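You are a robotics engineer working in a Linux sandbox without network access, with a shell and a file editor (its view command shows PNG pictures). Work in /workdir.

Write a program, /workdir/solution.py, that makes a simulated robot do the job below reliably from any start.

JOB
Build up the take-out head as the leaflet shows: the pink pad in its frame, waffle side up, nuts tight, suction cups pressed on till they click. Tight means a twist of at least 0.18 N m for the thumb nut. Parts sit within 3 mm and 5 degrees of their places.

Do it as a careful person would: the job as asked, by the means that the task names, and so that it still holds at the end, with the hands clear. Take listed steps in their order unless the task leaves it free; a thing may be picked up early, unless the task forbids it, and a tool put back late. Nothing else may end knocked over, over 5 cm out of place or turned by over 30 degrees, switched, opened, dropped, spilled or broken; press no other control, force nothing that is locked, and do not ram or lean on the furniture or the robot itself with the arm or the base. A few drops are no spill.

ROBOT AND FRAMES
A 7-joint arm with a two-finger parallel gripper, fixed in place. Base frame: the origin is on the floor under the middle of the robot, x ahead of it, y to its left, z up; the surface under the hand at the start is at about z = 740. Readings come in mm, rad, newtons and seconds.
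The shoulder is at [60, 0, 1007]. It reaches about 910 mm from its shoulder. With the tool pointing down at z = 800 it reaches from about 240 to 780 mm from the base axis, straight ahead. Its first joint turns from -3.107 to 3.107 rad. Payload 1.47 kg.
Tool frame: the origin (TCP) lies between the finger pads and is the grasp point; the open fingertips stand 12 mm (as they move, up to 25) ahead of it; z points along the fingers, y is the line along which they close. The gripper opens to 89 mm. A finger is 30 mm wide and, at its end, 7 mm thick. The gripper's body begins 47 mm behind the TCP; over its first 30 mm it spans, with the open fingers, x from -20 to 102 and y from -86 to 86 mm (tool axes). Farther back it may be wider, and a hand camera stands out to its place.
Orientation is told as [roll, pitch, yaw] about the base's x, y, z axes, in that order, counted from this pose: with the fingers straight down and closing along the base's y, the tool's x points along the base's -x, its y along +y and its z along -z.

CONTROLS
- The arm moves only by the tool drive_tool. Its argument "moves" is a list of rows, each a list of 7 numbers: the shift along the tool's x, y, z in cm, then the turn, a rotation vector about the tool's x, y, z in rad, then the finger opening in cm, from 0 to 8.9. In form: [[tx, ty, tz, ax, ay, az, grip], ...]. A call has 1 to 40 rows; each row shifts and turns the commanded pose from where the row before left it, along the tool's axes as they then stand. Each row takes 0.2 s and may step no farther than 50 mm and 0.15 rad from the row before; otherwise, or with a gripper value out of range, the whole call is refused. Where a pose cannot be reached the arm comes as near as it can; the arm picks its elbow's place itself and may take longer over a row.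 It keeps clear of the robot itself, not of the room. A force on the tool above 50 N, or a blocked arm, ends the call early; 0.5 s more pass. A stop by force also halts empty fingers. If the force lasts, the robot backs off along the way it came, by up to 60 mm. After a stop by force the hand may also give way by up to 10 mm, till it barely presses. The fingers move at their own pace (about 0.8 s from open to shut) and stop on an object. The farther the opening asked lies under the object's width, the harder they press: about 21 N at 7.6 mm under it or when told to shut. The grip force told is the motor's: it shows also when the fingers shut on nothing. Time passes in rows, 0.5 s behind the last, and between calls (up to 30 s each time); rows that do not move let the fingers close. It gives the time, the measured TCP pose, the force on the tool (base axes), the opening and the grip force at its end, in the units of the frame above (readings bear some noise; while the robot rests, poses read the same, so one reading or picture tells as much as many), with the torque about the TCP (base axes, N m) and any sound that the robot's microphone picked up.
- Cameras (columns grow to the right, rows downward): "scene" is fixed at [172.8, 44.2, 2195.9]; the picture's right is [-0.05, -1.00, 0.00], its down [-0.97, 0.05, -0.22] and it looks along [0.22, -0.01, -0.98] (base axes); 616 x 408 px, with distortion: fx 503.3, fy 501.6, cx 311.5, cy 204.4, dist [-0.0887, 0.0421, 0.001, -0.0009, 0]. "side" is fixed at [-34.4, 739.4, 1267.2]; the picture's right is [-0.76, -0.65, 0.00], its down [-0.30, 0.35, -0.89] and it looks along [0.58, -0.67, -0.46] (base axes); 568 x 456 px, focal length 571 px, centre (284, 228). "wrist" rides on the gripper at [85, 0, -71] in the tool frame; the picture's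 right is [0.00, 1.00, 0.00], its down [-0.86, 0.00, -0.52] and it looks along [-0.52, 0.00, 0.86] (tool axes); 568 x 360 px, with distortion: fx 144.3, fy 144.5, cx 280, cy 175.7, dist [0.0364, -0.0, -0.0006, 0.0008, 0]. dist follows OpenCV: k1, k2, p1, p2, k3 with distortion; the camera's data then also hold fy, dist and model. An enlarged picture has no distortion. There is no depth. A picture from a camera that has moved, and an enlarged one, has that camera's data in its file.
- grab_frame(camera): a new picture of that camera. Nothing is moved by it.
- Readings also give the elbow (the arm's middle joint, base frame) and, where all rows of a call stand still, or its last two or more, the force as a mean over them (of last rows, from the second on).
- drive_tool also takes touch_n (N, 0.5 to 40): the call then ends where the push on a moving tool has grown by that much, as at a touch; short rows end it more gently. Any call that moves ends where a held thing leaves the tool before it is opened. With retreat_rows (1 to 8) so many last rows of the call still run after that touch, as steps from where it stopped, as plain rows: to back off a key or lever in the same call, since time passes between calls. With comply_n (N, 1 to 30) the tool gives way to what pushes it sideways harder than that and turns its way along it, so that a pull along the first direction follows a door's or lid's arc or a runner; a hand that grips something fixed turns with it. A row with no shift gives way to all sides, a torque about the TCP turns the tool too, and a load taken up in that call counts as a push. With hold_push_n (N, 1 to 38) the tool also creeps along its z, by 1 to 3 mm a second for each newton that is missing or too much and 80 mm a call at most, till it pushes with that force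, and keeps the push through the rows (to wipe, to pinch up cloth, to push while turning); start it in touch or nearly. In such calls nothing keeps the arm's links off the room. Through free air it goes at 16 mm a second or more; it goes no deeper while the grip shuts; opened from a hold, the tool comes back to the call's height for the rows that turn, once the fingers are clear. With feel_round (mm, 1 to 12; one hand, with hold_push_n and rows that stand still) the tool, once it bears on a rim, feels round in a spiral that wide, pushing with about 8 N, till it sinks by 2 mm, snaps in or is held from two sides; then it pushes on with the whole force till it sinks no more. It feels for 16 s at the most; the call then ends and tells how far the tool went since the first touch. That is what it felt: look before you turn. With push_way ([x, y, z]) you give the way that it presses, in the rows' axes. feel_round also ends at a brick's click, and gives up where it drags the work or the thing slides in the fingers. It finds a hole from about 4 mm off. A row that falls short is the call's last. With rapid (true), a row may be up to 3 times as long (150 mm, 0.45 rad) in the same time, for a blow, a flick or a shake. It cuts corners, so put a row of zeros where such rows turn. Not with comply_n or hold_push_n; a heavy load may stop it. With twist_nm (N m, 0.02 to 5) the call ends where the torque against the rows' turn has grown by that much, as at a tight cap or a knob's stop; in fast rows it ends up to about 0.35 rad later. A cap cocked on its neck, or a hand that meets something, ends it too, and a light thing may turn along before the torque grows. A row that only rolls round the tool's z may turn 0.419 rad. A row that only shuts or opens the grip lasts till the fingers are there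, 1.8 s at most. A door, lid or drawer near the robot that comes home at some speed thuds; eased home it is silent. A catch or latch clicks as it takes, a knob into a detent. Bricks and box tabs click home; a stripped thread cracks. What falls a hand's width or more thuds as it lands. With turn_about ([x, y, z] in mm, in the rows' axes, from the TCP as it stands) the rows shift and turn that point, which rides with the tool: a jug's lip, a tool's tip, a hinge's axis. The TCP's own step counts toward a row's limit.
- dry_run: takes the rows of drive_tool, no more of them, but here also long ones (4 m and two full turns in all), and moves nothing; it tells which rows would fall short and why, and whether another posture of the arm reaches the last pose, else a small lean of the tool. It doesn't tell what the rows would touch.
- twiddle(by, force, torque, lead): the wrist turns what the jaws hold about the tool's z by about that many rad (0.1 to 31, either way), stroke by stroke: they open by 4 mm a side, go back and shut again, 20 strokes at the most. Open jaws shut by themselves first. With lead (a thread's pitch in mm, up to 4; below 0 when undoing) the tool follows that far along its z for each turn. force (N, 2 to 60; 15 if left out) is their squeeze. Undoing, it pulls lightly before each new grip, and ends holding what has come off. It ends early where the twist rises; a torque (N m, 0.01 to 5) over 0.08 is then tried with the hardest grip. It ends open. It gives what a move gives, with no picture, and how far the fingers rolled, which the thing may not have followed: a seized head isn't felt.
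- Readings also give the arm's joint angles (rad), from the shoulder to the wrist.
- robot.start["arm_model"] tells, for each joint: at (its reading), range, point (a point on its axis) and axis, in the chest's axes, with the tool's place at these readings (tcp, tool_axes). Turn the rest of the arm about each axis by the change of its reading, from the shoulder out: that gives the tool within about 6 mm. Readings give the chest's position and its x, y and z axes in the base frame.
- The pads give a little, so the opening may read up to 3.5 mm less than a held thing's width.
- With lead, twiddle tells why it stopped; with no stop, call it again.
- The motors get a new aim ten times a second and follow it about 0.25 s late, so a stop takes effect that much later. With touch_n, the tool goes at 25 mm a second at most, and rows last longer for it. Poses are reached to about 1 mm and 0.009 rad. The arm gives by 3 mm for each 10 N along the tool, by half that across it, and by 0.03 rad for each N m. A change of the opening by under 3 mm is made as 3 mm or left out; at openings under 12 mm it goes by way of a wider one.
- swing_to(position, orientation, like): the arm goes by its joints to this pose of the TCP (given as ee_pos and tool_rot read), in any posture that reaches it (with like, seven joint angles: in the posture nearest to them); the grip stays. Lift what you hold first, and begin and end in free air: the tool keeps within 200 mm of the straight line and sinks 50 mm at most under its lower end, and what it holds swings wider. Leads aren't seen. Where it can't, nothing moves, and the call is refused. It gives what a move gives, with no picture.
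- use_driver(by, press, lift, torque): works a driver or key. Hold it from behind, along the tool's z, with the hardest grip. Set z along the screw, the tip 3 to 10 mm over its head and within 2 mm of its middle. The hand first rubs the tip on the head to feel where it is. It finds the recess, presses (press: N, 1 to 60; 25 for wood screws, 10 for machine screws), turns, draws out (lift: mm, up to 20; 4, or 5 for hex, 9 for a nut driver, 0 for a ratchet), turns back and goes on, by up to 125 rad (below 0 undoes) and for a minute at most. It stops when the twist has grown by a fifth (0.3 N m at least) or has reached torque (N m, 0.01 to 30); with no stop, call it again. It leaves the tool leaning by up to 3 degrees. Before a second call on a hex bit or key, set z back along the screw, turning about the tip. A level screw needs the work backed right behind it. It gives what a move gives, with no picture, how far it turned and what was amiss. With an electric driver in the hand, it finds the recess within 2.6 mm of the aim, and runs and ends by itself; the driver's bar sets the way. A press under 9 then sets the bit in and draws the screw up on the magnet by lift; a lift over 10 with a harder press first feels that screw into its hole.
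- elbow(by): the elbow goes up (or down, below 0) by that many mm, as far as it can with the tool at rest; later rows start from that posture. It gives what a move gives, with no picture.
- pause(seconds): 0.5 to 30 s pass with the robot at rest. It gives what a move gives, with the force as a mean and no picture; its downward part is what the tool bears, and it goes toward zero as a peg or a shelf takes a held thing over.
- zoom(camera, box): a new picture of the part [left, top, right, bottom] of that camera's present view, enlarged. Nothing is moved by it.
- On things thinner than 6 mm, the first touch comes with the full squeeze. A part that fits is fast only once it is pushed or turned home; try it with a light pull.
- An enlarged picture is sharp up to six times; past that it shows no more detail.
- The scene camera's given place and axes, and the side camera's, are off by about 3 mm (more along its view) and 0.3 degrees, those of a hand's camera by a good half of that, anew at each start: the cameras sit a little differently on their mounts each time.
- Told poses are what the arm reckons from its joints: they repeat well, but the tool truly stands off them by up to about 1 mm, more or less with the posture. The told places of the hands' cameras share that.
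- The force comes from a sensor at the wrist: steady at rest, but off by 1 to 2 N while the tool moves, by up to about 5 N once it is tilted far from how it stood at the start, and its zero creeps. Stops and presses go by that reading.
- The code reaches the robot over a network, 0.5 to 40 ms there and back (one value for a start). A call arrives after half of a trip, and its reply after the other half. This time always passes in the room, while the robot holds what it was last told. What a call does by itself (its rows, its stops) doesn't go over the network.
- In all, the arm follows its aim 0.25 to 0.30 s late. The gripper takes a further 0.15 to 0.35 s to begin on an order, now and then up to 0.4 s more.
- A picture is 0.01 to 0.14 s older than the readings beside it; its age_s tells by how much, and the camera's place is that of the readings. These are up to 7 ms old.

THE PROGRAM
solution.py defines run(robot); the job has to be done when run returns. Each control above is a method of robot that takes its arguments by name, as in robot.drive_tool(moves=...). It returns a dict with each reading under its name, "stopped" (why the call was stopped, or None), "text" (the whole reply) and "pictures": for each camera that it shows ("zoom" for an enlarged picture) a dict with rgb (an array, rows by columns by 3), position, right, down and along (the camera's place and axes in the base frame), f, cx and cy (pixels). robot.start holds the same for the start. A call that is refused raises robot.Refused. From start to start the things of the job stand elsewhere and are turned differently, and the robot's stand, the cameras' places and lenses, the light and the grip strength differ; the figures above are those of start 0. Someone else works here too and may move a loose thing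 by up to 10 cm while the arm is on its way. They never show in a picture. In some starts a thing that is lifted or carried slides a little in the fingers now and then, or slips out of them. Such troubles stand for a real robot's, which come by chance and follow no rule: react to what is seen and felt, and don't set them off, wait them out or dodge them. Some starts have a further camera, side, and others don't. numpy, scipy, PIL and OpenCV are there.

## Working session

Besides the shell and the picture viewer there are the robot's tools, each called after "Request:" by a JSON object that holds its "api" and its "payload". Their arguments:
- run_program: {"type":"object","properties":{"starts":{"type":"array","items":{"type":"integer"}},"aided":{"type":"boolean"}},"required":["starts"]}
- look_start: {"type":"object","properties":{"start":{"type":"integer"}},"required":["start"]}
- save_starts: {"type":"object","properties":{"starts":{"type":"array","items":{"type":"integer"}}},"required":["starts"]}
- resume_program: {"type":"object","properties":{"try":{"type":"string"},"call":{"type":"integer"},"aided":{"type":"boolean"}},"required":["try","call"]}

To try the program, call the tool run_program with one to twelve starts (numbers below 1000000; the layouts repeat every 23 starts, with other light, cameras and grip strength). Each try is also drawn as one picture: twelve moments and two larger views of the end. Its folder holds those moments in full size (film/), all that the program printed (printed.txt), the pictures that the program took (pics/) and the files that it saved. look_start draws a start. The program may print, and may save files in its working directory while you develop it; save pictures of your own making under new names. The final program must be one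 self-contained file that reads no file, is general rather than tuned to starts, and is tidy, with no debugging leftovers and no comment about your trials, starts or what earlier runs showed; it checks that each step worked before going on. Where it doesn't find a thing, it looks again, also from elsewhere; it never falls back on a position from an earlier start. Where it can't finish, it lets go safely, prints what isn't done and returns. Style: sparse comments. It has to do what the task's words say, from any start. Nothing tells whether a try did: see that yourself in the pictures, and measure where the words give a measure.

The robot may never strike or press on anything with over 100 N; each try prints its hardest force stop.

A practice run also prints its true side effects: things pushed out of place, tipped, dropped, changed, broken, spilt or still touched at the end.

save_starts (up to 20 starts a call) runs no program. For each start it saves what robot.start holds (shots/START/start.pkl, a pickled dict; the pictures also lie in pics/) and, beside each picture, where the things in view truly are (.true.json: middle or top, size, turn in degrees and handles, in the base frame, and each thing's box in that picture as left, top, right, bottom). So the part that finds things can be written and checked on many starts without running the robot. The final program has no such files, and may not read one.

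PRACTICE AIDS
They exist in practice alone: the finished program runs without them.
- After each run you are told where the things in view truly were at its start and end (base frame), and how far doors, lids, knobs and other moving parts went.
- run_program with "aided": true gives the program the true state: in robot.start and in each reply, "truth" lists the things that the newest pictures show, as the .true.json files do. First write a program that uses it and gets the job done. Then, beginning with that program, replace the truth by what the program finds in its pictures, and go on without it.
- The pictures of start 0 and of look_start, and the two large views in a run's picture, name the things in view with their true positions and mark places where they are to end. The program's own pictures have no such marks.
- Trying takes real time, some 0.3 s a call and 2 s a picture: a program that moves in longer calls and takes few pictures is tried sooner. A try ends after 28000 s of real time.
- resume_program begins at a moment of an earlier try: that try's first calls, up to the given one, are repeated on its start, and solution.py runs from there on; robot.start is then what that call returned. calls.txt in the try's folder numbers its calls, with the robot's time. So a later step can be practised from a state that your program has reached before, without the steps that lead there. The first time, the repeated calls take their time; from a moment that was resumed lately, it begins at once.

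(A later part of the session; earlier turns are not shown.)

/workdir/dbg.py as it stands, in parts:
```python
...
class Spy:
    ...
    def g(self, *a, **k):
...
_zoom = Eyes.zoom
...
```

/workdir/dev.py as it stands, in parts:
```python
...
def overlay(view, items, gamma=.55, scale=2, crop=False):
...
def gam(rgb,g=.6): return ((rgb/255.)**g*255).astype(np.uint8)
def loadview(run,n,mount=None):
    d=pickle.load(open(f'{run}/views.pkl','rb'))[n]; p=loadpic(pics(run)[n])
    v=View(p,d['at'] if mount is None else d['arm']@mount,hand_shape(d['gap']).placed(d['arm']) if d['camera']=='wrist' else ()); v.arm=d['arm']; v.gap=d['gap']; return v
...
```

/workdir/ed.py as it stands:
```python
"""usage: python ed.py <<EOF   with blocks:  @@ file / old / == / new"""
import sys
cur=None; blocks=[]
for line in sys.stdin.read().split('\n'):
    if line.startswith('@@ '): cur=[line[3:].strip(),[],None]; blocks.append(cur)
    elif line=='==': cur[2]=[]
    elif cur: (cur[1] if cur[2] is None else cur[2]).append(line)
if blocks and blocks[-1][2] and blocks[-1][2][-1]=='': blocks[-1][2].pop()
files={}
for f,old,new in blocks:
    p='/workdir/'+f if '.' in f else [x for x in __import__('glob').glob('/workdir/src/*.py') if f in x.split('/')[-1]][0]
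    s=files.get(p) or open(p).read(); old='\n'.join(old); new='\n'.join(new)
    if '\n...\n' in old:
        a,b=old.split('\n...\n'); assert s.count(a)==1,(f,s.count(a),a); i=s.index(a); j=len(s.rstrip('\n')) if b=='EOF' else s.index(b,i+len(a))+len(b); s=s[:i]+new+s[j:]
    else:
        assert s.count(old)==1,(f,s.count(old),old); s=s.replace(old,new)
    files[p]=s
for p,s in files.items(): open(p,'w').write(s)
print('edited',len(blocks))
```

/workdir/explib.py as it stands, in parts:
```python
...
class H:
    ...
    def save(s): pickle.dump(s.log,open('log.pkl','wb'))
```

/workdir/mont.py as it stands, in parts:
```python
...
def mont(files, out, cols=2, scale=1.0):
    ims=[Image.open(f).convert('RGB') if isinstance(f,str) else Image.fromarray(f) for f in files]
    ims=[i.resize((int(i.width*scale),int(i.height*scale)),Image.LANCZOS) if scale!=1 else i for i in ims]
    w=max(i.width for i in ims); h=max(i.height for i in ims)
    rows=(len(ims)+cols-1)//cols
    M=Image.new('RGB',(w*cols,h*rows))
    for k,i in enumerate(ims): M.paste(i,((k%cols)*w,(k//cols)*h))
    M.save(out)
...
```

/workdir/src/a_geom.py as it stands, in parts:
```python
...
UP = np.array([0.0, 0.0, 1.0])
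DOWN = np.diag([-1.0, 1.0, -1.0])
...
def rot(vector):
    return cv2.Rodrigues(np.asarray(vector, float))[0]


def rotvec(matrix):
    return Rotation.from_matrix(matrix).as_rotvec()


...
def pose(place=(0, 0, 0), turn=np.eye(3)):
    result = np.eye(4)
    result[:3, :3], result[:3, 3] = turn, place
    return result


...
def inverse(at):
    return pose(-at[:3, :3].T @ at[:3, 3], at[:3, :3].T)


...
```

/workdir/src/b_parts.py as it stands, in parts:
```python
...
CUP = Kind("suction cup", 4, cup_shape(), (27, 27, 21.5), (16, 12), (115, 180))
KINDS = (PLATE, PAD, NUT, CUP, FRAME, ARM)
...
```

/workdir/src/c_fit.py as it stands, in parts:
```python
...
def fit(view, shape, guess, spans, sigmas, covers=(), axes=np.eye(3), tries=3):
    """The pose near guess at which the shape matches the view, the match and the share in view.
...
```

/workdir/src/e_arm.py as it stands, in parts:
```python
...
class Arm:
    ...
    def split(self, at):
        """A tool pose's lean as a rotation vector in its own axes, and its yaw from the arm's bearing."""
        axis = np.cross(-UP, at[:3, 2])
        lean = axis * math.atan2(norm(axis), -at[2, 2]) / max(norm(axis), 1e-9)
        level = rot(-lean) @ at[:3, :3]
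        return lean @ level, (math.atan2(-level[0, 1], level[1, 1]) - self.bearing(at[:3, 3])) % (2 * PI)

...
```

```bash
cd /workdir && grep " el " runs/014_start0/log.txt | awk '{print $(NF)}' | head -0; grep -B1 " el " runs/014_start0/log.txt | grep -o "q3 [-0-9.]*" | paste - - | head -30 | tr '\n' ';'; echo; grep -n "elbow" runs/014_start0/calls.txt | head -3; sed -n 1142,1164p runs/014_start0/log.txt | cut -c1-150; sed -n 1275,1292p runs/014_start0/log.txt | cut -c1-150; sed -n 50,72p runs/014_start0/log.txt | cut -c1-150; grep "#910" runs/014_start0/log.txt
```

```text
q3 -0.33	q3 -0.05;q3 0.59	q3 0.39;q3 0.59	q3 0.38;q3 0.6	q3 0.37;q3 0.62	q3 0.4;q3 0.33	q3 0.33;q3 0.23	q3 0.23;q3 0.21	q3 0.21;q3 -0.25	q3 -0.25;q3 0.32	q3 0.32;q3 0.33	q3 0.34;q3 0.35	q3 0.01;q3 -0.44	q3 -0.06;q3 0.52	q3 0.25;q3 0.24	q3 0.24;q3 0.29	q3 0.29;q3 0.3	q3 0.3;q3 0.34	q3 0.34;q3 0.33	q3 0.33;q3 0.49	q3 0.49;q3 0.34	q3 0.34;q3 0.42	q3 0.21;q3 0.25	q3 0.26;q3 0.43	q3 0.43;q3 0.41	q3 0.41;q3 0.38	q3 0.38;q3 0.4	q3 0.4;q3 0.38	q3 0.38;q3 0.4	q3 0.39;q3 0.41	q3 0.41;
2:2 9.0 s elbow
15:15 19.5 s elbow
19:19 24.9 s elbow
PLUG [571.1 128.5 798.3 y0.000 l0.000]
TAKE suction cup [571.1 128.5 798.3 y0.000 l0.000]
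PICK <suction cup [319.2 -72.9 740.0 y1.571 l0.000]> [571.1 128.5 798.3 y0.000 l0.000]
  #880 dr 9  t1430 319.1 -72.5 884.1 | 0.0 0.0 -2.62 F -0.2 0.2 0.7 Mz -0.01 g 36.0 0.1 q3 0.06  
  #881 dr 5  t1431 319.0 -73.4 817.2 | 0.0 0.0 -2.62 F -0.4 0.0 0.9 Mz 0.0 g 36.0 0.0 q3 0.06  
  #882 zoom wrist pic 109
EXAMINE <suction cup [319.2 -72.9 740.0 y1.571 l0.000]> [319.2 -72.9 740.0 y1.571 l0.000] -> ([319.2 -73.6 740.2 y1.571 l0.000] 0.98)
  #883 dr 1  t1432 318.3 -74.4 801.1 | -0.0 0.0 -2.62 F -0.5 0.1 0.6 Mz 0.01 g 36.0 0.1 q3 0.06  
APPROACH <suction cup [319.2 -73.6 740.2 y1.571 l0.000]> . -> [319.2 -73.6 768.9 y0.524 l0.000]
  #884 dr 7 touch_n=5 t1434 319.7 -73.9 768.2 | -0.0 0.0 -2.62 F -0.2 0.2 0.6 Mz 0.0 g 36.0 0.1 q3 0.06  
  #885 dr 2  t1436 319.8 -73.8 768.6 | 0.01 -0.0 -2.62 F -0.1 0.2 0.6 Mz 0.0 g 22.9 20.9 q3 0.07  
  #886 zoom wrist pic 110
IN_HAND [-0.3 0.0 28.4 y0.000 l0.008] -> ([-0.7 0.3 28.4 y0.000 l0.008] 0.47)
  #887 dr 3  t1437 319.3 -73.8 809.4 | 0.0 -0.0 -2.62 F -0.4 0.4 0.6 Mz -0.01 g 22.9 20.5 q3 0.06  
INSERT [571.1 128.5 798.3 y0.000 l0.000] 8.0 4.0 12.0
  #888 dr 14  t1441 570.9 129.4 884.1 | 0.01 -0.0 -1.84 F -0.6 0.5 0.8 Mz -0.01 g 22.3 21.3 q3 0.3  
  #889 el 0 by=150 t1442 571.1 129.3 884.6 | 0.01 0.0 -1.84 F -0.3 0.4 0.6 Mz 0.0 g 22.3 20.7 q3 0.3  
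  #890 dr 3  t1443 570.6 128.4 866.5 | 0.01 0.0 -1.83 F -0.4 0.3 0.6 Mz 0.0 g 22.3 20.9 q3 0.29  
  #891 zoom wrist pic 111
IN_HAND [-0.7 0.3 28.4 y0.000 l0.008] -> ([-1.8 0.4 28.4 y-0.000 l0.008] 0.32)
HAS_SLID -> True
TROUBLE in plug the suction cup slid in the fingers
RECOVER
PLUG [667.5 128.1 798.3 y0.000 l0.000]
TAKE suction cup [667.5 128.1 798.3 y0.000 l0.000]
PICK <suction cup [498.1 378.5 740.0 y1.571 l0.000]> [667.5 128.1 798.3 y0.000 l0.000]
  #967 dr 7  t1538 497.9 378.2 885.6 | 0.0 0.0 -2.36 F 0.1 0.7 0.7 Mz 0.01 g 35.6 0.0 q3 0.43  
  #968 el 0 by=150 t1538 497.3 378.5 885.1 | 0.0 0.01 -2.36 F -0.3 0.8 0.4 Mz -0.01 g 35.6 0.1 q3 0.43  
  #969 dr 5  t1540 497.4 378.8 816.3 | -0.01 -0.0 -2.36 F -0.1 0.7 0.2 Mz 0.0 g 35.6 0.0 q3 0.39  
  #970 zoom wrist pic 129
EXAMINE <suction cup [498.1 378.5 740.0 y1.571 l0.000]> [498.1 378.5 740.0 y1.571 l0.000] -> ([505.3 384.6 740.0 y1.571 l0.000] 0.29)
SEARCH suction cup [498.15, 378.52, 750.75]
  #971 dr 5  t1542 463.0 358.1 909.2 | -0.0 0.0 -2.62 F -0.5 0.4 -0.4 Mz 0.0 g 29.5 0.0 q3 0.41  
  #972 el 0 by=150 t1543 463.3 358.1 909.4 | -0.0 0.0 -2.62 F -0.1 0.5 0.0 Mz 0.0 g 29.5 0.2 q3 0.41  
  #973 dr 3  t1544 463.5 359.4 910.3 | 0.0 -0.0 -2.61 F -0.3 0.8 0.2 Mz -0.01 g 29.5 0.0 q3 0.41  
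  #974 zoom wrist pic 130
TAKE_IN . [328.15, 208.52] -> None
LOOSE cup(504,382,740)
TROUBLE in take the suction cup wasn't where it had been
TROUBLE in plug the suction cup wasn't where it had been
RECOVER
  #40 zoom wrist pic 16
EXAMINE <backing plate [368.6 247.6 740.0 y0.527 l0.000]> [368.6 247.6 740.0 y0.527 l0.000] -> ([368.1 246.9 740.0 y0.518 l0.000] 0.9)
  #41 dr 1  t68 368.3 247.0 797.1 | -0.01 -0.0 -2.62 F -0.6 0.1 -0.2 Mz 0.0 g 64.8 0.0 q3 0.23  
APPROACH <backing plate [368.1 246.9 740.0 y0.518 l0.000]> . -> [368.1 246.9 764.1 y0.518 l0.000]
  #42 dr 7 touch_n=5 t70 368.3 247.5 764.7 | -0.01 -0.0 -2.62 F -0.1 0.1 0.1 Mz -0.01 g 64.8 0.0 q3 0.22  
  #43 dr 2  t72 368.1 247.4 764.6 | -0.01 -0.0 -2.62 F -0.1 0.5 0.1 Mz -0.01 g 56.0 20.9 q3 0.22  
  #44 zoom wrist pic 17
IN_HAND [-0.2 0.0 24.6 y0.000 l0.005] -> ([-0.1 0.1 24.6 y0.000 l0.005] 0.82)
  #45 dr 3  t74 368.1 246.7 804.1 | 0.0 -0.0 -2.62 F 0.2 0.7 -1.0 Mz -0.01 g 56.0 21.2 q3 0.24  
INSERT [619.3 20.8 772.2 y1.567 l0.000] 40.8 1.6 6.0
  #46 dr 21  t79 618.0 18.9 885.0 | -0.01 0.0 1.56 F -0.3 -0.1 -1.1 Mz -0.01 g 56.0 20.0 q3 -0.1  
  #47 dr 4  t80 619.3 20.6 858.2 | -0.0 0.0 1.57 F -0.5 -0.1 -1.2 Mz -0.01 g 56.0 20.6 q3 -0.1  
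  #48 zoom wrist pic 18
IN_HAND [-0.1 0.1 24.6 y0.000 l0.005] -> ([5.2 -0.6 24.6 y0.000 l0.005] 0.41)
HAS_SLID -> True
TROUBLE in lay the backing plate slid in the fingers
RECOVER
  #49 dr 1  t81 618.5 20.9 864.9 | -0.0 0.0 1.56 F -0.5 0.1 -1.4 Mz -0.01 g 56.0 21.3 q3 -0.1  
SET_DOWN
  #50 dr 11  t84 339.3 149.6 885.6 | -0.01 -0.0 2.09 F -0.2 0.2 -0.9 Mz -0.01 g 56.0 21.0 q3 0.11  
  #51 dr 6  t86 339.9 149.7 799.6 | -0.01 -0.0 2.09 F -0.3 0.2 -0.8 Mz -0.01 g 56.0 20.3 q3 0.13  
  #52 dr 13 touch_n=3.5 t89 340.5 150.0 769.2 | -0.01 -0.0 2.09 F -0.4 0.4 -0.1 Mz -0.01 g 56.0 20.5 q3 0.14 TOUCH 
  #53 dr 2  t90 340.5 150.0 769.2 | -0.01 -0.0 2.09 F -0.3 0.3 -0.1 Mz -0.01 g 56.0 20.1 q3 0.14  
  #910 dr 7  t1468 570.8 129.2 884.6 | -0.0 0.0 -1.57 F -0.5 0.4 0.3 Mz 0.0 g 0.0 17.1 q3 0.3 stopped in row 7: the held thing left the tool; the commanded pose is now the measured one HEARD thud, thud
```

```bash
cd /workdir && cat mont.py && python - <<'E'
from dev import *
r='runs/014_start0'
ims=[gam(loadview(r,n).rgb) for n in (17,18,110,111,113,129,130)]
ims.append(gam(loadview(r,122).rgb)); ims.append(gam(loadview(r,121).rgb))
ims=[cv2.resize(i,(568,360)) for i in ims]
Image.fromarray(np.vstack([np.hstack(ims[k:k+3]) for k in (0,3,6)])).save('tmp/a.png')
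E
```

```text
import sys
from PIL import Image
def mont(files, out, cols=2, scale=1.0):
    ims=[Image.open(f).convert('RGB') if isinstance(f,str) else Image.fromarray(f) for f in files]
    ims=[i.resize((int(i.width*scale),int(i.height*scale)),Image.LANCZOS) if scale!=1 else i for i in ims]
    w=max(i.width for i in ims); h=max(i.height for i in ims)
    rows=(len(ims)+cols-1)//cols
    M=Image.new('RGB',(w*cols,h*rows))
    for k,i in enumerate(ims): M.paste(i,((k%cols)*w,(k//cols)*h))
    M.save(out)
if __name__=='__main__':
    mont(sys.argv[4:],sys.argv[1],int(sys.argv[2]),float(sys.argv[3]))
```

View /workdir/tmp/a.png

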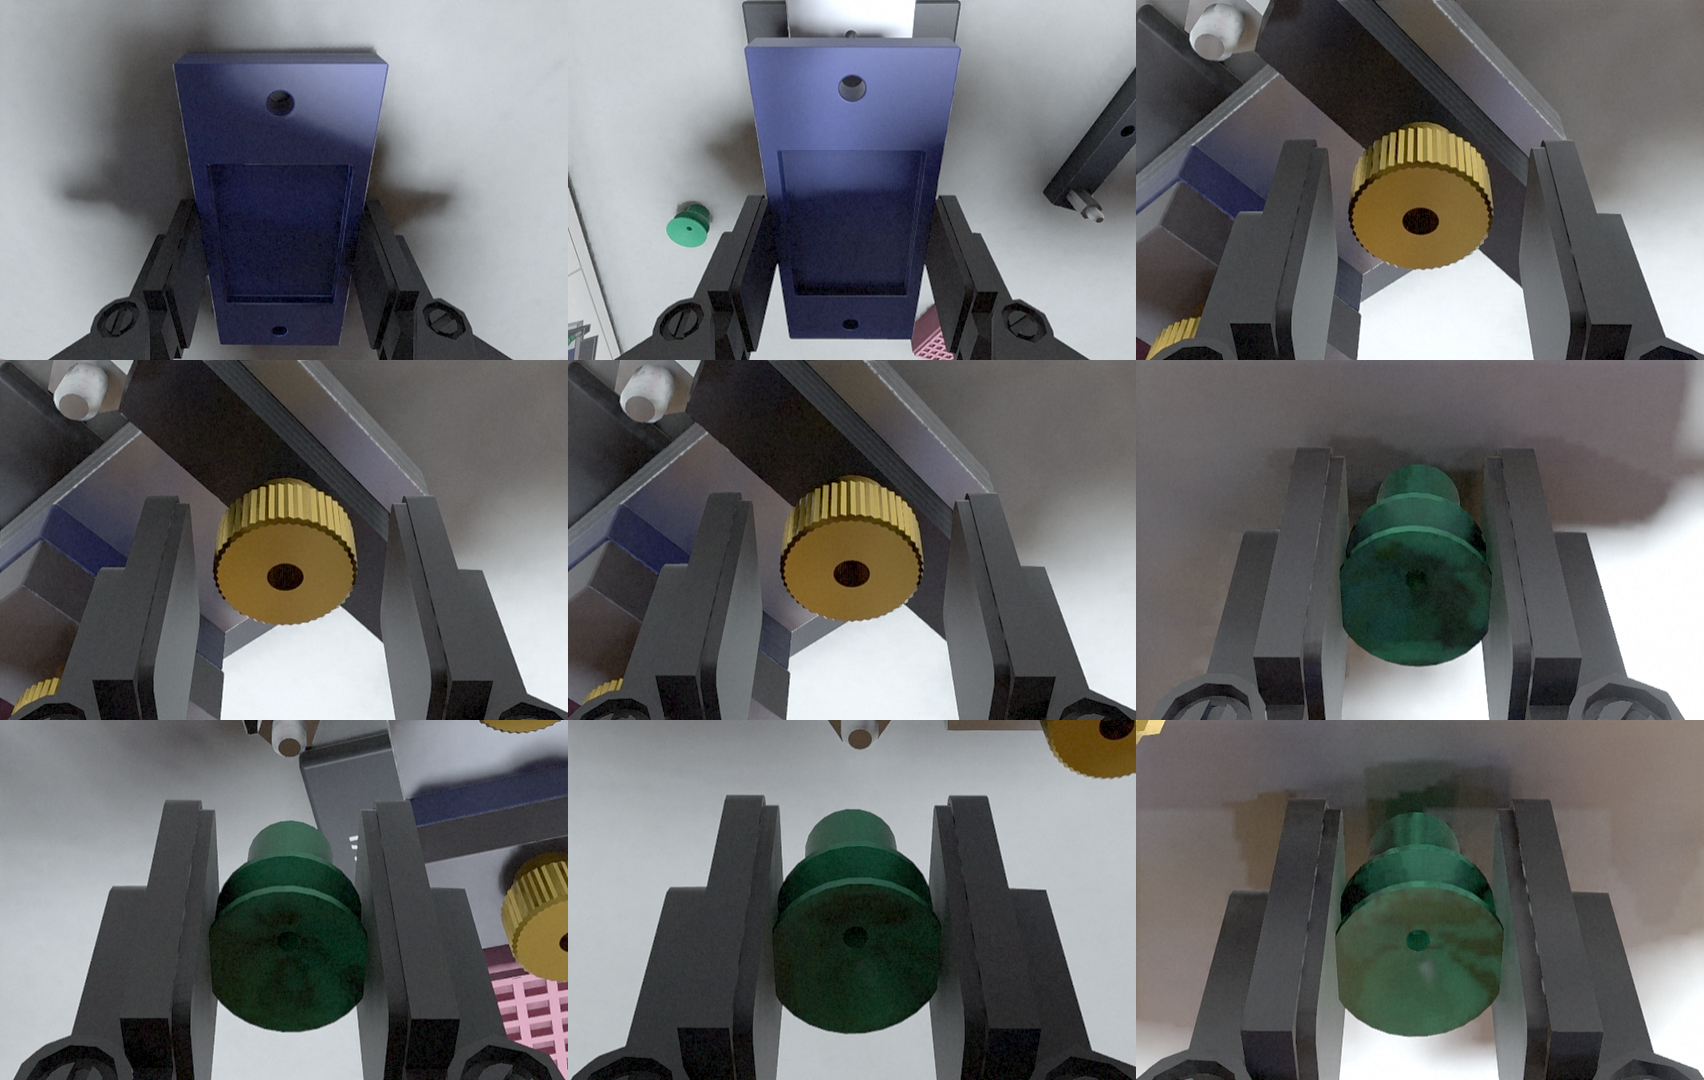

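```bash
cd /workdir && python ed.py <<'E'
@@ dev.py
    return sorted(glob.glob(f'{run}/pics/*_zoom.png'))
==
    return sorted(glob.glob(f'{run}/pics/*_zoom.png'),key=lambda f:int(f.split('/')[-1].split('_')[0]))
E
cat >> dev.py <<'E'
def show(run,ns,cols=3,size=(426,270),out='/workdir/tmp/a.png'):
    ims=[cv2.resize(gam(loadview(run,n).rgb) if not isinstance(n,np.ndarray) else n,size,interpolation=cv2.INTER_AREA) for n in ns]
    for i,n in zip(ims,ns):
        if not isinstance(n,np.ndarray): cv2.putText(i,str(n),(4,16),0,.55,(255,255,0),1,cv2.LINE_AA)
    mont(ims,out,cols)
E
python - <<'E'
from dev import *
show('runs/014_start0',(110,111,113,129,130,121))
E
```

```text
edited 1
```

View /workdir/tmp/a.png

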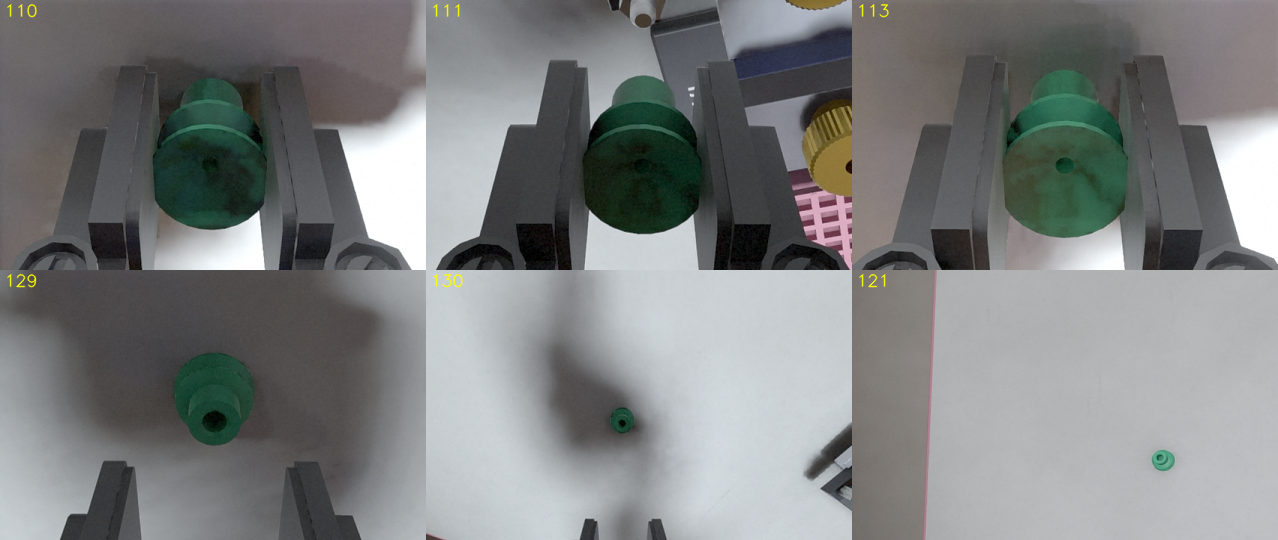

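```bash
cd /workdir && cat > t12.py <<'E'
from dev import *
r='runs/014_start0'
import re
log=open(r+'/log.txt').read().split('\n')
def P(x): return '%.1f %.1f %.1f | %s'%(*x[:3,3],np.round(rotvec(x[:3,:3]@DOWN),3))
kind=None; out=[]
for i,l in enumerate(log):
    if l.startswith('TAKE ') : kind=next(k for k in sorted(KINDS,key=lambda k:-len(k.name)) if l.startswith('TAKE '+k.name))
    if l.startswith('IN_HAND'):
        n=int(log[i-1].split()[-1]); m=re.match(r'IN_HAND \[(\S+) (\S+) (\S+) y(\S+) l(\S+)\]',l); x,y,z,yaw,lean=map(float,m.groups())
        if lean>.05: continue
        v=loadview(r,n); g=pose((x,y,z),DOWN@rot(UP*yaw) ); at=v.arm@g
        a,mt,sh=fit(v,kind.shape,at,(6,1,6,0,.1,0),(4,.6,4,.005,.08,.005),axes=v.arm[:3,:3])
        h=inverse(v.arm)@a
        print(n,kind.name,'dx %.1f dy %.1f dz %.1f'%tuple((h-g)[:3,3]),'pitch %.3f'%rotvec(h[:3,:3]@g[:3,:3].T)[1],'m %.2f'%mt)
        if n in (17,18,110,111): out.append(overlay(v,[(kind.shape,a,())],scale=1))
mont(out,'tmp/a.png',2)
E
python t12.py
```

```text
17 backing plate dx 0.0 dy 0.0 dz -0.1 pitch -0.002 m 0.88
18 backing plate dx 0.3 dy -0.1 dz 3.6 pitch -0.000 m 0.93
20 backing plate dx -0.3 dy -0.1 dz -0.7 pitch 0.005 m 0.92
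21 backing plate dx 0.2 dy 0.1 dz -0.6 pitch 0.004 m 0.95
24 pad dx -2.2 dy 0.0 dz 1.2 pitch -0.017 m 0.84
25 pad dx -2.0 dy 0.1 dz 1.3 pitch -0.018 m 0.85
28 pad frame dx -0.5 dy 0.1 dz -0.2 pitch 0.002 m 0.96
29 pad frame dx 0.1 dy -0.0 dz -0.3 pitch 0.003 m 0.96
32 thumb nut dx -3.3 dy -0.1 dz 2.1 pitch -0.002 m 0.58
33 thumb nut dx 0.8 dy 0.0 dz -1.0 pitch -0.004 m 0.74
49 thumb nut dx 0.1 dy 0.0 dz -0.4 pitch -0.001 m 0.81
50 thumb nut dx 0.6 dy -0.1 dz -0.4 pitch 0.010 m 0.73
62 cup arm dx 0.4 dy 0.0 dz -1.1 pitch 0.002 m 0.78
63 cup arm dx 1.1 dy 0.0 dz -1.5 pitch 0.005 m 0.79
68 cup arm dx 0.6 dy -0.0 dz -1.1 pitch 0.004 m 0.86
69 cup arm dx 0.3 dy -0.0 dz -1.1 pitch 0.008 m 0.80
72 thumb nut dx -3.6 dy 0.1 dz 3.4 pitch 0.038 m 0.53
73 thumb nut dx -2.2 dy 0.2 dz 1.9 pitch -0.001 m 0.55
86 thumb nut dx -2.2 dy 0.0 dz 1.6 pitch -0.030 m 0.76
87 thumb nut dx 0.9 dy -0.0 dz -0.9 pitch 0.013 m 0.80
102 suction cup dx -4.6 dy -0.1 dz 3.2 pitch -0.053 m 0.48
103 suction cup dx -4.1 dy 0.4 dz 3.9 pitch -0.004 m 0.44
110 suction cup dx -2.2 dy 0.1 dz 2.2 pitch 0.009 m 0.56
111 suction cup dx -5.5 dy 0.0 dz 4.6 pitch -0.004 m 0.40
113 suction cup dx -5.2 dy 0.2 dz 3.3 pitch -0.044 m 0.57
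126 suction cup dx 0.5 dy 0.5 dz -0.1 pitch 0.016 m 0.52
127 suction cup dx -3.7 dy -0.1 dz 3.5 pitch -0.002 m 0.44
```

View /workdir/tmp/a.png

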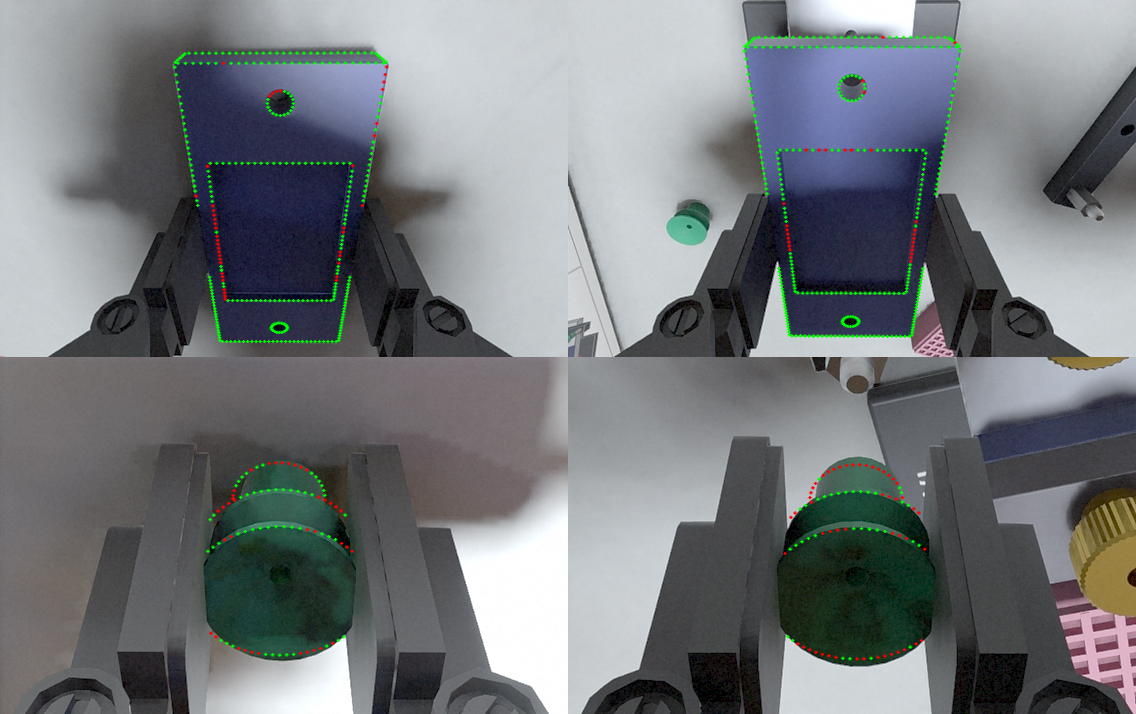

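```bash
cd /workdir
L=$(grep -n "LOWER 799.78" runs/014_start0/log.txt | head -1 | cut -d: -f1); sed -n "$((L-10)),$((L+40))p" runs/014_start0/log.txt | cut -c1-130; L=$(grep -n "LOWER 827.93" runs/014_start0/log.txt | head -1 | cut -d: -f1); sed -n "$((L-14)),$((L+6))p" runs/014_start0/log.txt | cut -c1-130
```

```text
  #453 dr 12 touch_n=3.5 t763 619.3 128.9 826.2 | 0.01 0.0 3.14 F -1.1 0.6 -0.7 Mz -0.01 g 20.0 20.9 q3 -0.15 TOUCH 
  #454 dr 2  t764 619.3 129.0 826.4 | 0.01 0.0 3.14 F -1.9 0.5 -1.2 Mz -0.02 g 20.0 20.8 q3 -0.15  
  #455 dr 10 touch_n=3.5 t766 619.2 129.3 822.9 | 0.01 0.0 3.14 F -2.0 0.0 -1.1 Mz -0.02 g 20.0 21.1 q3 -0.15 TOUCH 
  #456 dr 2  t767 619.2 129.3 822.9 | 0.01 0.0 3.14 F -1.6 0.0 -0.9 Mz -0.02 g 20.0 21.9 q3 -0.15  
  #457 dr 9 touch_n=3.5 t768 619.0 128.8 809.5 | 0.01 0.0 3.14 F -2.0 0.2 0.1 Mz -0.01 g 20.0 20.7 q3 -0.15 TOUCH 
  #458 dr 2  t769 619.0 128.8 809.5 | 0.01 0.0 3.14 F -1.3 0.3 0.2 Mz -0.01 g 20.0 21.2 q3 -0.15  
  #459 dr 5 touch_n=3.5 t770 618.9 128.8 809.5 | 0.01 0.01 3.14 F -1.3 0.1 0.1 Mz -0.01 g 20.0 20.9 q3 -0.15 TOUCH 
  #460 dr 2  t771 619.0 128.8 809.5 | 0.01 0.0 3.14 F -0.9 0.2 0.3 Mz -0.01 g 20.0 20.4 q3 -0.15  
  #461 dr 3  t773 619.0 128.8 809.4 | 0.01 0.0 3.14 F -1.3 0.1 2.7 Mz -0.01 g 20.0 21.1 q3 -0.15  
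  #462 dr 3  t774 619.0 128.8 809.4 | 0.01 0.0 3.14 F -2.9 -0.2 6.0 Mz -0.01 g 20.0 20.5 q3 -0.15  
LOWER 799.78 6.0 -> 9.62
  #463 dr 1  t775 619.2 129.0 812.3 | 0.01 0.0 3.14 F -2.1 -0.1 -0.6 Mz -0.01 g 20.0 21.5 q3 -0.15  
  #464 dr 3  t776 619.4 129.0 811.9 | 0.0 -0.01 3.13 F -6.0 -0.7 0.7 Mz -0.01 g 20.0 21.4 q3 -0.14  
  #465 dr 3  t777 619.3 129.4 810.4 | -0.0 -0.0 3.13 F -3.5 -0.3 -0.3 Mz -0.01 g 20.0 20.9 q3 -0.14  
  #466 dr 5 touch_n=3.5 t778 619.2 129.7 809.6 | -0.0 0.0 3.13 F -1.6 0.0 0.2 Mz -0.01 g 20.0 21.0 q3 -0.14 TOUCH 
  #467 dr 2  t779 619.3 129.6 809.6 | -0.0 -0.0 3.13 F -2.9 1.2 0.8 Mz -0.02 g 20.0 20.8 q3 -0.14  
  #468 dr 3  t780 619.2 128.6 809.4 | -0.0 0.0 3.13 F -1.4 1.7 2.7 Mz -0.01 g 20.0 20.9 q3 -0.14  
  #469 dr 3  t781 619.2 128.5 809.4 | -0.0 0.0 3.13 F -2.9 1.0 6.4 Mz -0.01 g 20.0 21.1 q3 -0.14  
LOWER 799.78 6.0 -> 9.62
  #470 dr 1  t782 619.2 127.8 813.0 | -0.0 -0.0 3.13 F -1.1 1.0 -0.8 Mz -0.01 g 20.0 20.7 q3 -0.14  
  #471 dr 3  t783 619.6 129.2 812.1 | 0.01 -0.01 3.14 F -3.8 0.1 -0.4 Mz -0.01 g 20.0 20.6 q3 -0.14  
  #472 dr 6 touch_n=3.5 t785 619.4 129.5 809.8 | 0.01 -0.01 3.14 F -3.8 0.3 0.2 Mz -0.01 g 20.0 21.0 q3 -0.14 TOUCH 
  #473 dr 2  t786 619.4 129.5 809.8 | 0.01 -0.01 3.14 F -3.5 0.4 0.0 Mz -0.01 g 20.0 20.9 q3 -0.14  
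  #474 dr 5 touch_n=3.5 t786 619.4 129.6 809.4 | 0.01 -0.01 3.14 F -4.3 0.3 1.3 Mz -0.01 g 20.0 20.8 q3 -0.14 TOUCH 
  #475 dr 2  t788 619.4 129.6 809.4 | 0.01 -0.01 3.14 F -4.3 0.2 1.2 Mz -0.01 g 20.0 20.6 q3 -0.14  
  #476 dr 3  t789 619.4 129.6 809.4 | 0.01 -0.0 3.14 F -1.9 0.5 2.7 Mz -0.01 g 20.0 21.3 q3 -0.14  
  #477 dr 3  t790 619.4 129.6 809.4 | 0.01 -0.0 3.14 F -3.5 0.0 6.2 Mz -0.01 g 20.0 21.1 q3 -0.14  
LOWER 799.78 6.0 -> 9.62
  #478 dr 1  t791 619.5 129.5 812.1 | 0.01 -0.01 3.14 F -2.8 -0.2 -1.2 Mz -0.02 g 20.0 21.4 q3 -0.14  
  #479 dr 3  t792 619.4 129.5 811.9 | 0.01 -0.0 3.14 F -1.0 -0.1 -0.6 Mz -0.02 g 20.0 21.0 q3 -0.14  
  #480 dr 5 touch_n=3.5 t793 619.3 129.4 809.6 | 0.01 -0.0 3.14 F -0.6 0.1 0.5 Mz -0.02 g 20.0 20.9 q3 -0.14 TOUCH 
  #481 dr 2  t794 619.3 129.4 809.6 | 0.01 -0.0 3.14 F -0.5 0.2 0.4 Mz -0.01 g 20.0 20.6 q3 -0.14  
  #482 dr 3  t795 619.3 129.4 809.6 | 0.01 -0.0 3.14 F -1.0 0.0 2.9 Mz -0.01 g 20.0 21.2 q3 -0.14  
  #483 dr 3  t796 619.3 129.4 809.6 | 0.01 -0.0 3.14 F -2.9 -0.4 6.3 Mz -0.01 g 20.0 21.2 q3 -0.14  
LOWER 799.78 6.0 -> 9.82
  #484 dr 1  t797 619.0 129.4 813.0 | 0.01 -0.0 3.14 F -0.8 0.5 -0.8 Mz -0.02 g 20.0 20.3 q3 -0.14  
  #485 dr 3  t798 619.0 128.2 812.6 | -0.0 -0.0 3.14 F -0.6 0.4 -0.7 Mz -0.02 g 20.0 21.0 q3 -0.14  
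  #486 dr 6 touch_n=3.5 t800 619.1 128.6 799.3 | -0.0 -0.0 3.14 F -0.5 0.2 0.5 Mz -0.01 g 20.0 20.9 q3 -0.13 TOUCH 
  #487 dr 2  t801 619.1 128.6 799.3 | -0.0 -0.0 3.14 F -0.3 0.4 0.4 Mz -0.02 g 20.0 21.5 q3 -0.13  
  #488 dr 3  t802 619.2 128.4 799.3 | -0.0 -0.0 3.14 F -0.6 2.0 2.7 Mz 0.01 g 20.0 20.9 q3 -0.13  
  #489 dr 3  t804 619.2 128.4 799.3 | -0.0 -0.0 3.14 F -1.7 1.4 4.9 Mz 0.03 g 20.0 21.3 q3 -0.13  
  #490 dr 3  t805 619.2 128.5 799.3 | -0.0 -0.0 3.14 F -1.3 1.2 7.5 Mz 0.03 g 20.0 21.1 q3 -0.13  
LOWER 799.78 6.0 -> -0.48
  #491 dr 1  t805 619.2 128.4 799.3 | -0.0 -0.0 3.14 F -0.1 1.5 1.3 Mz 0.03 g 20.0 20.5 q3 -0.13  
  #492 dr 2  t807 619.0 128.1 799.0 | -0.0 -0.0 3.14 F -0.9 0.1 0.4 Mz -0.02 g 29.5 0.1 q3 -0.13  
  #493 dr 6  t809 619.2 127.9 847.0 | -0.0 -0.0 3.14 F -0.6 0.1 0.5 Mz -0.02 g 29.5 0.1 q3 -0.14  
CONFIRM <cup arm [619.3 128.4 767.8 y-0.002 l0.000]> [619.7 128.8 768.3 y3.138 l0.000]
  #494 zoom wrist pic 70
EXAMINE <cup arm [619.3 128.4 767.8 y-0.002 l0.000]> [619.7 128.8 768.3 y-0.003 l0.000] -> ([619.3 128.3 768.4 y-0.004 l0.003] 0.8
SCREW [618.9 -87.2 782.3 y1.567 l0.000] 14.5
TAKE thumb nut [618.9 -87.2 782.3 y1.567 l0.000]
  #862 dr 4 touch_n=5 t1408 665.5 -88.0 839.7 | -0.01 0.17 -2.62 F -0.1 0.2 0.7 Mz 0.0 g 22.9 20.3 q3 0.12  
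  #863 dr 3  t1409 665.1 -88.5 839.7 | -0.0 0.17 -2.62 F -0.3 0.0 0.8 Mz 0.0 g 22.9 20.9 q3 0.12  
  #864 dr 5 touch_n=3.5 t1410 665.3 -88.8 832.5 | -0.0 0.17 -2.62 F -0.2 -0.2 0.7 Mz -0.01 g 25.9 21.5 q3 0.12 TOUCH 
  #865 dr 2  t1411 665.4 -88.8 832.7 | -0.0 0.17 -2.62 F -0.3 -0.1 0.6 Mz -0.01 g 26.5 21.0 q3 0.12  
  #866 dr 3 touch_n=3.5 t1412 665.5 -88.9 828.8 | -0.0 0.17 -2.62 F -0.9 0.0 1.3 Mz 0.0 g 26.5 20.3 q3 0.12 TOUCH 
  #867 dr 2  t1414 665.5 -88.9 828.8 | -0.0 0.17 -2.62 F -1.0 -0.2 1.2 Mz 0.0 g 26.5 20.6 q3 0.12  
  #868 dr 3  t1415 665.5 -88.9 828.6 | -0.0 0.17 -2.62 F -2.2 0.1 3.9 Mz 0.01 g 26.5 20.6 q3 0.12  
  #869 dr 3  t1416 665.4 -89.0 828.6 | 0.0 0.18 -2.62 F -1.1 0.1 4.6 Mz -0.01 g 26.5 20.7 q3 0.12  
  #870 dr 3  t1417 665.4 -89.0 828.5 | 0.0 0.18 -2.62 F -1.8 0.1 5.9 Mz 0.0 g 26.5 21.1 q3 0.12  
  #871 dr 3  t1418 665.5 -89.0 828.4 | 0.0 0.18 -2.62 F -3.5 0.4 8.8 Mz 0.0 g 26.5 20.5 q3 0.12  
  #872 dr 3  t1419 665.4 -89.0 828.4 | 0.0 0.18 -2.62 F -2.4 0.2 9.7 Mz 0.0 g 26.5 20.9 q3 0.12  
  #873 dr 3  t1421 664.8 -88.8 827.3 | 0.01 0.18 -2.62 F -2.8 0.9 11.0 Mz 0.0 g 26.5 20.9 q3 0.12  HEARD snap
  #874 dr 3  t1422 664.8 -88.8 827.3 | 0.01 0.18 -2.62 F -2.1 0.8 11.9 Mz 0.0 g 26.5 21.1 q3 0.12  
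  #875 dr 3  t1423 664.8 -88.8 827.3 | 0.01 0.18 -2.62 F -4.1 1.1 15.2 Mz 0.01 g 26.5 21.9 q3 0.12  
LOWER 827.93 12.0 -> -0.63
  #876 dr 1  t1424 664.8 -88.8 827.3 | 0.01 0.18 -2.62 F 0.0 0.0 0.9 Mz -0.02 g 26.5 21.2 q3 0.12  
  #877 dr 2  t1425 664.8 -88.7 827.3 | 0.01 0.18 -2.62 F -0.4 0.2 0.5 Mz -0.01 g 36.0 0.0 q3 0.12  
  #878 dr 6  t1427 660.6 -90.4 874.9 | 0.01 0.18 -2.62 F -0.6 0.2 0.6 Mz -0.01 g 36.0 0.1 q3 0.12  
CONFIRM <suction cup [667.0 -87.9 797.7 y0.522 l0.000]> [666.9 -87.5 798.3 y0.000 l0.000]
  #879 zoom wrist pic 108
EXAMINE <suction cup [667.0 -87.9 797.7 y0.522 l0.000]> [666.9 -87.5 798.3 y0.000 l0.000] -> ([666.8 -87.4 798.6 y-0.000 l0.006] 0
```

```bash
cd /workdir && cat > t13.py <<'E'
from dev import *
import copy
r='runs/014_start0'
def squashed(sx,sy,sz=1):
    s=copy.deepcopy(CUP.shape); k=np.array([sx,sy,sz]); s.points=s.points*k; s.tangents=s.tangents*k; s.solids=[(a/k,b) for a,b in s.solids]; s.posts=[]; return s
hs={102:(.4,28.8),103:(.4,28.8),110:(-.3,28.4),111:(-.3,28.4),113:(-.6,28.6),126:(0,28.6),127:(0,28.6)}
vs={n:loadview(r,n) for n in hs}
for sx in (1,1.04,1.08,1.12):
  for sy in (1,.92,.86,.8):
    s=squashed(sx,sy); o=[]
    for n,(x,z) in hs.items():
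        v=vs[n]; g=pose((x,0,z),DOWN); a,mt,sh=fit(v,s,v.arm@g,(3,.8,0,0,0,0),(4,.6,0,0,0,0),axes=v.arm[:3,:3]); o.append((mt,(inverse(v.arm)@a)[0,3]-x))
    o=np.array(o); print(sx,sy,o[:,0].mean().round(2),o[:,1].round(1))
E
python t13.py; python - <<'E'
from dev import *
v=loadview('runs/014_start0',111); w=loadview('runs/014_start0',108)
mont([cv2.resize(gam(x.rgb,.45)[60:340,160:420],None,fx=2.2,fy=2.2,interpolation=cv2.INTER_CUBIC) for x in (v,w)],'tmp/a.png',2)
E
```

```text
1 1 0.46 [-0.9 -0.9 -0.5 -1.7 -0.6 -0.1 -0.2]
1 0.92 0.6 [-0.7 -0.8 -0.4 -1.3 -0.6 -0.1 -0.1]
1 0.86 0.6 [-0.7 -0.7 -0.4 -1.1 -0.5  0.  -0. ]
1 0.8 0.42 [-0.7 -0.5 -0.3 -1.  -0.3  0.2 -0.3]
1.04 1 0.39 [-0.5 -1.3 -0.8 -1.8 -0.4  0.1 -0.6]
1.04 0.92 0.49 [-0.8 -0.5 -0.2 -1.5 -1.  -0.6 -0.5]
1.04 0.86 0.66 [-0.7 -0.8 -0.4 -1.4 -0.7  0.1  0.1]
1.04 0.8 0.46 [-0.5 -0.7 -0.4 -0.8 -0.7  0.2  0.1]
1.08 1 0.35 [-1.  -1.9 -0.7 -2.3 -0.8 -0.3 -1.2]
1.08 0.92 0.44 [-1.  -0.8 -1.1 -2.1 -1.6 -0.3 -0.3]
1.08 0.86 0.52 [-1.1 -0.9 -0.8 -1.4 -0.6 -0.2 -0.2]
1.08 0.8 0.43 [-0.8 -0.8 -0.5 -1.1 -0.5 -0.2 -0.1]
1.12 1 0.34 [-2.4 -1.3 -1.9 -3.  -2.1 -1.6 -2.1]
1.12 0.92 0.48 [-2.3 -2.2 -1.9 -2.8 -2.1 -1.6 -0.8]
1.12 0.86 0.45 [-1.4 -1.4 -1.1 -1.8 -1.1 -0.5 -0.5]
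1.12 0.8 0.35 [-0.9 -0.9 -0.6 -1.6 -1.  -0.4 -0.4]
```

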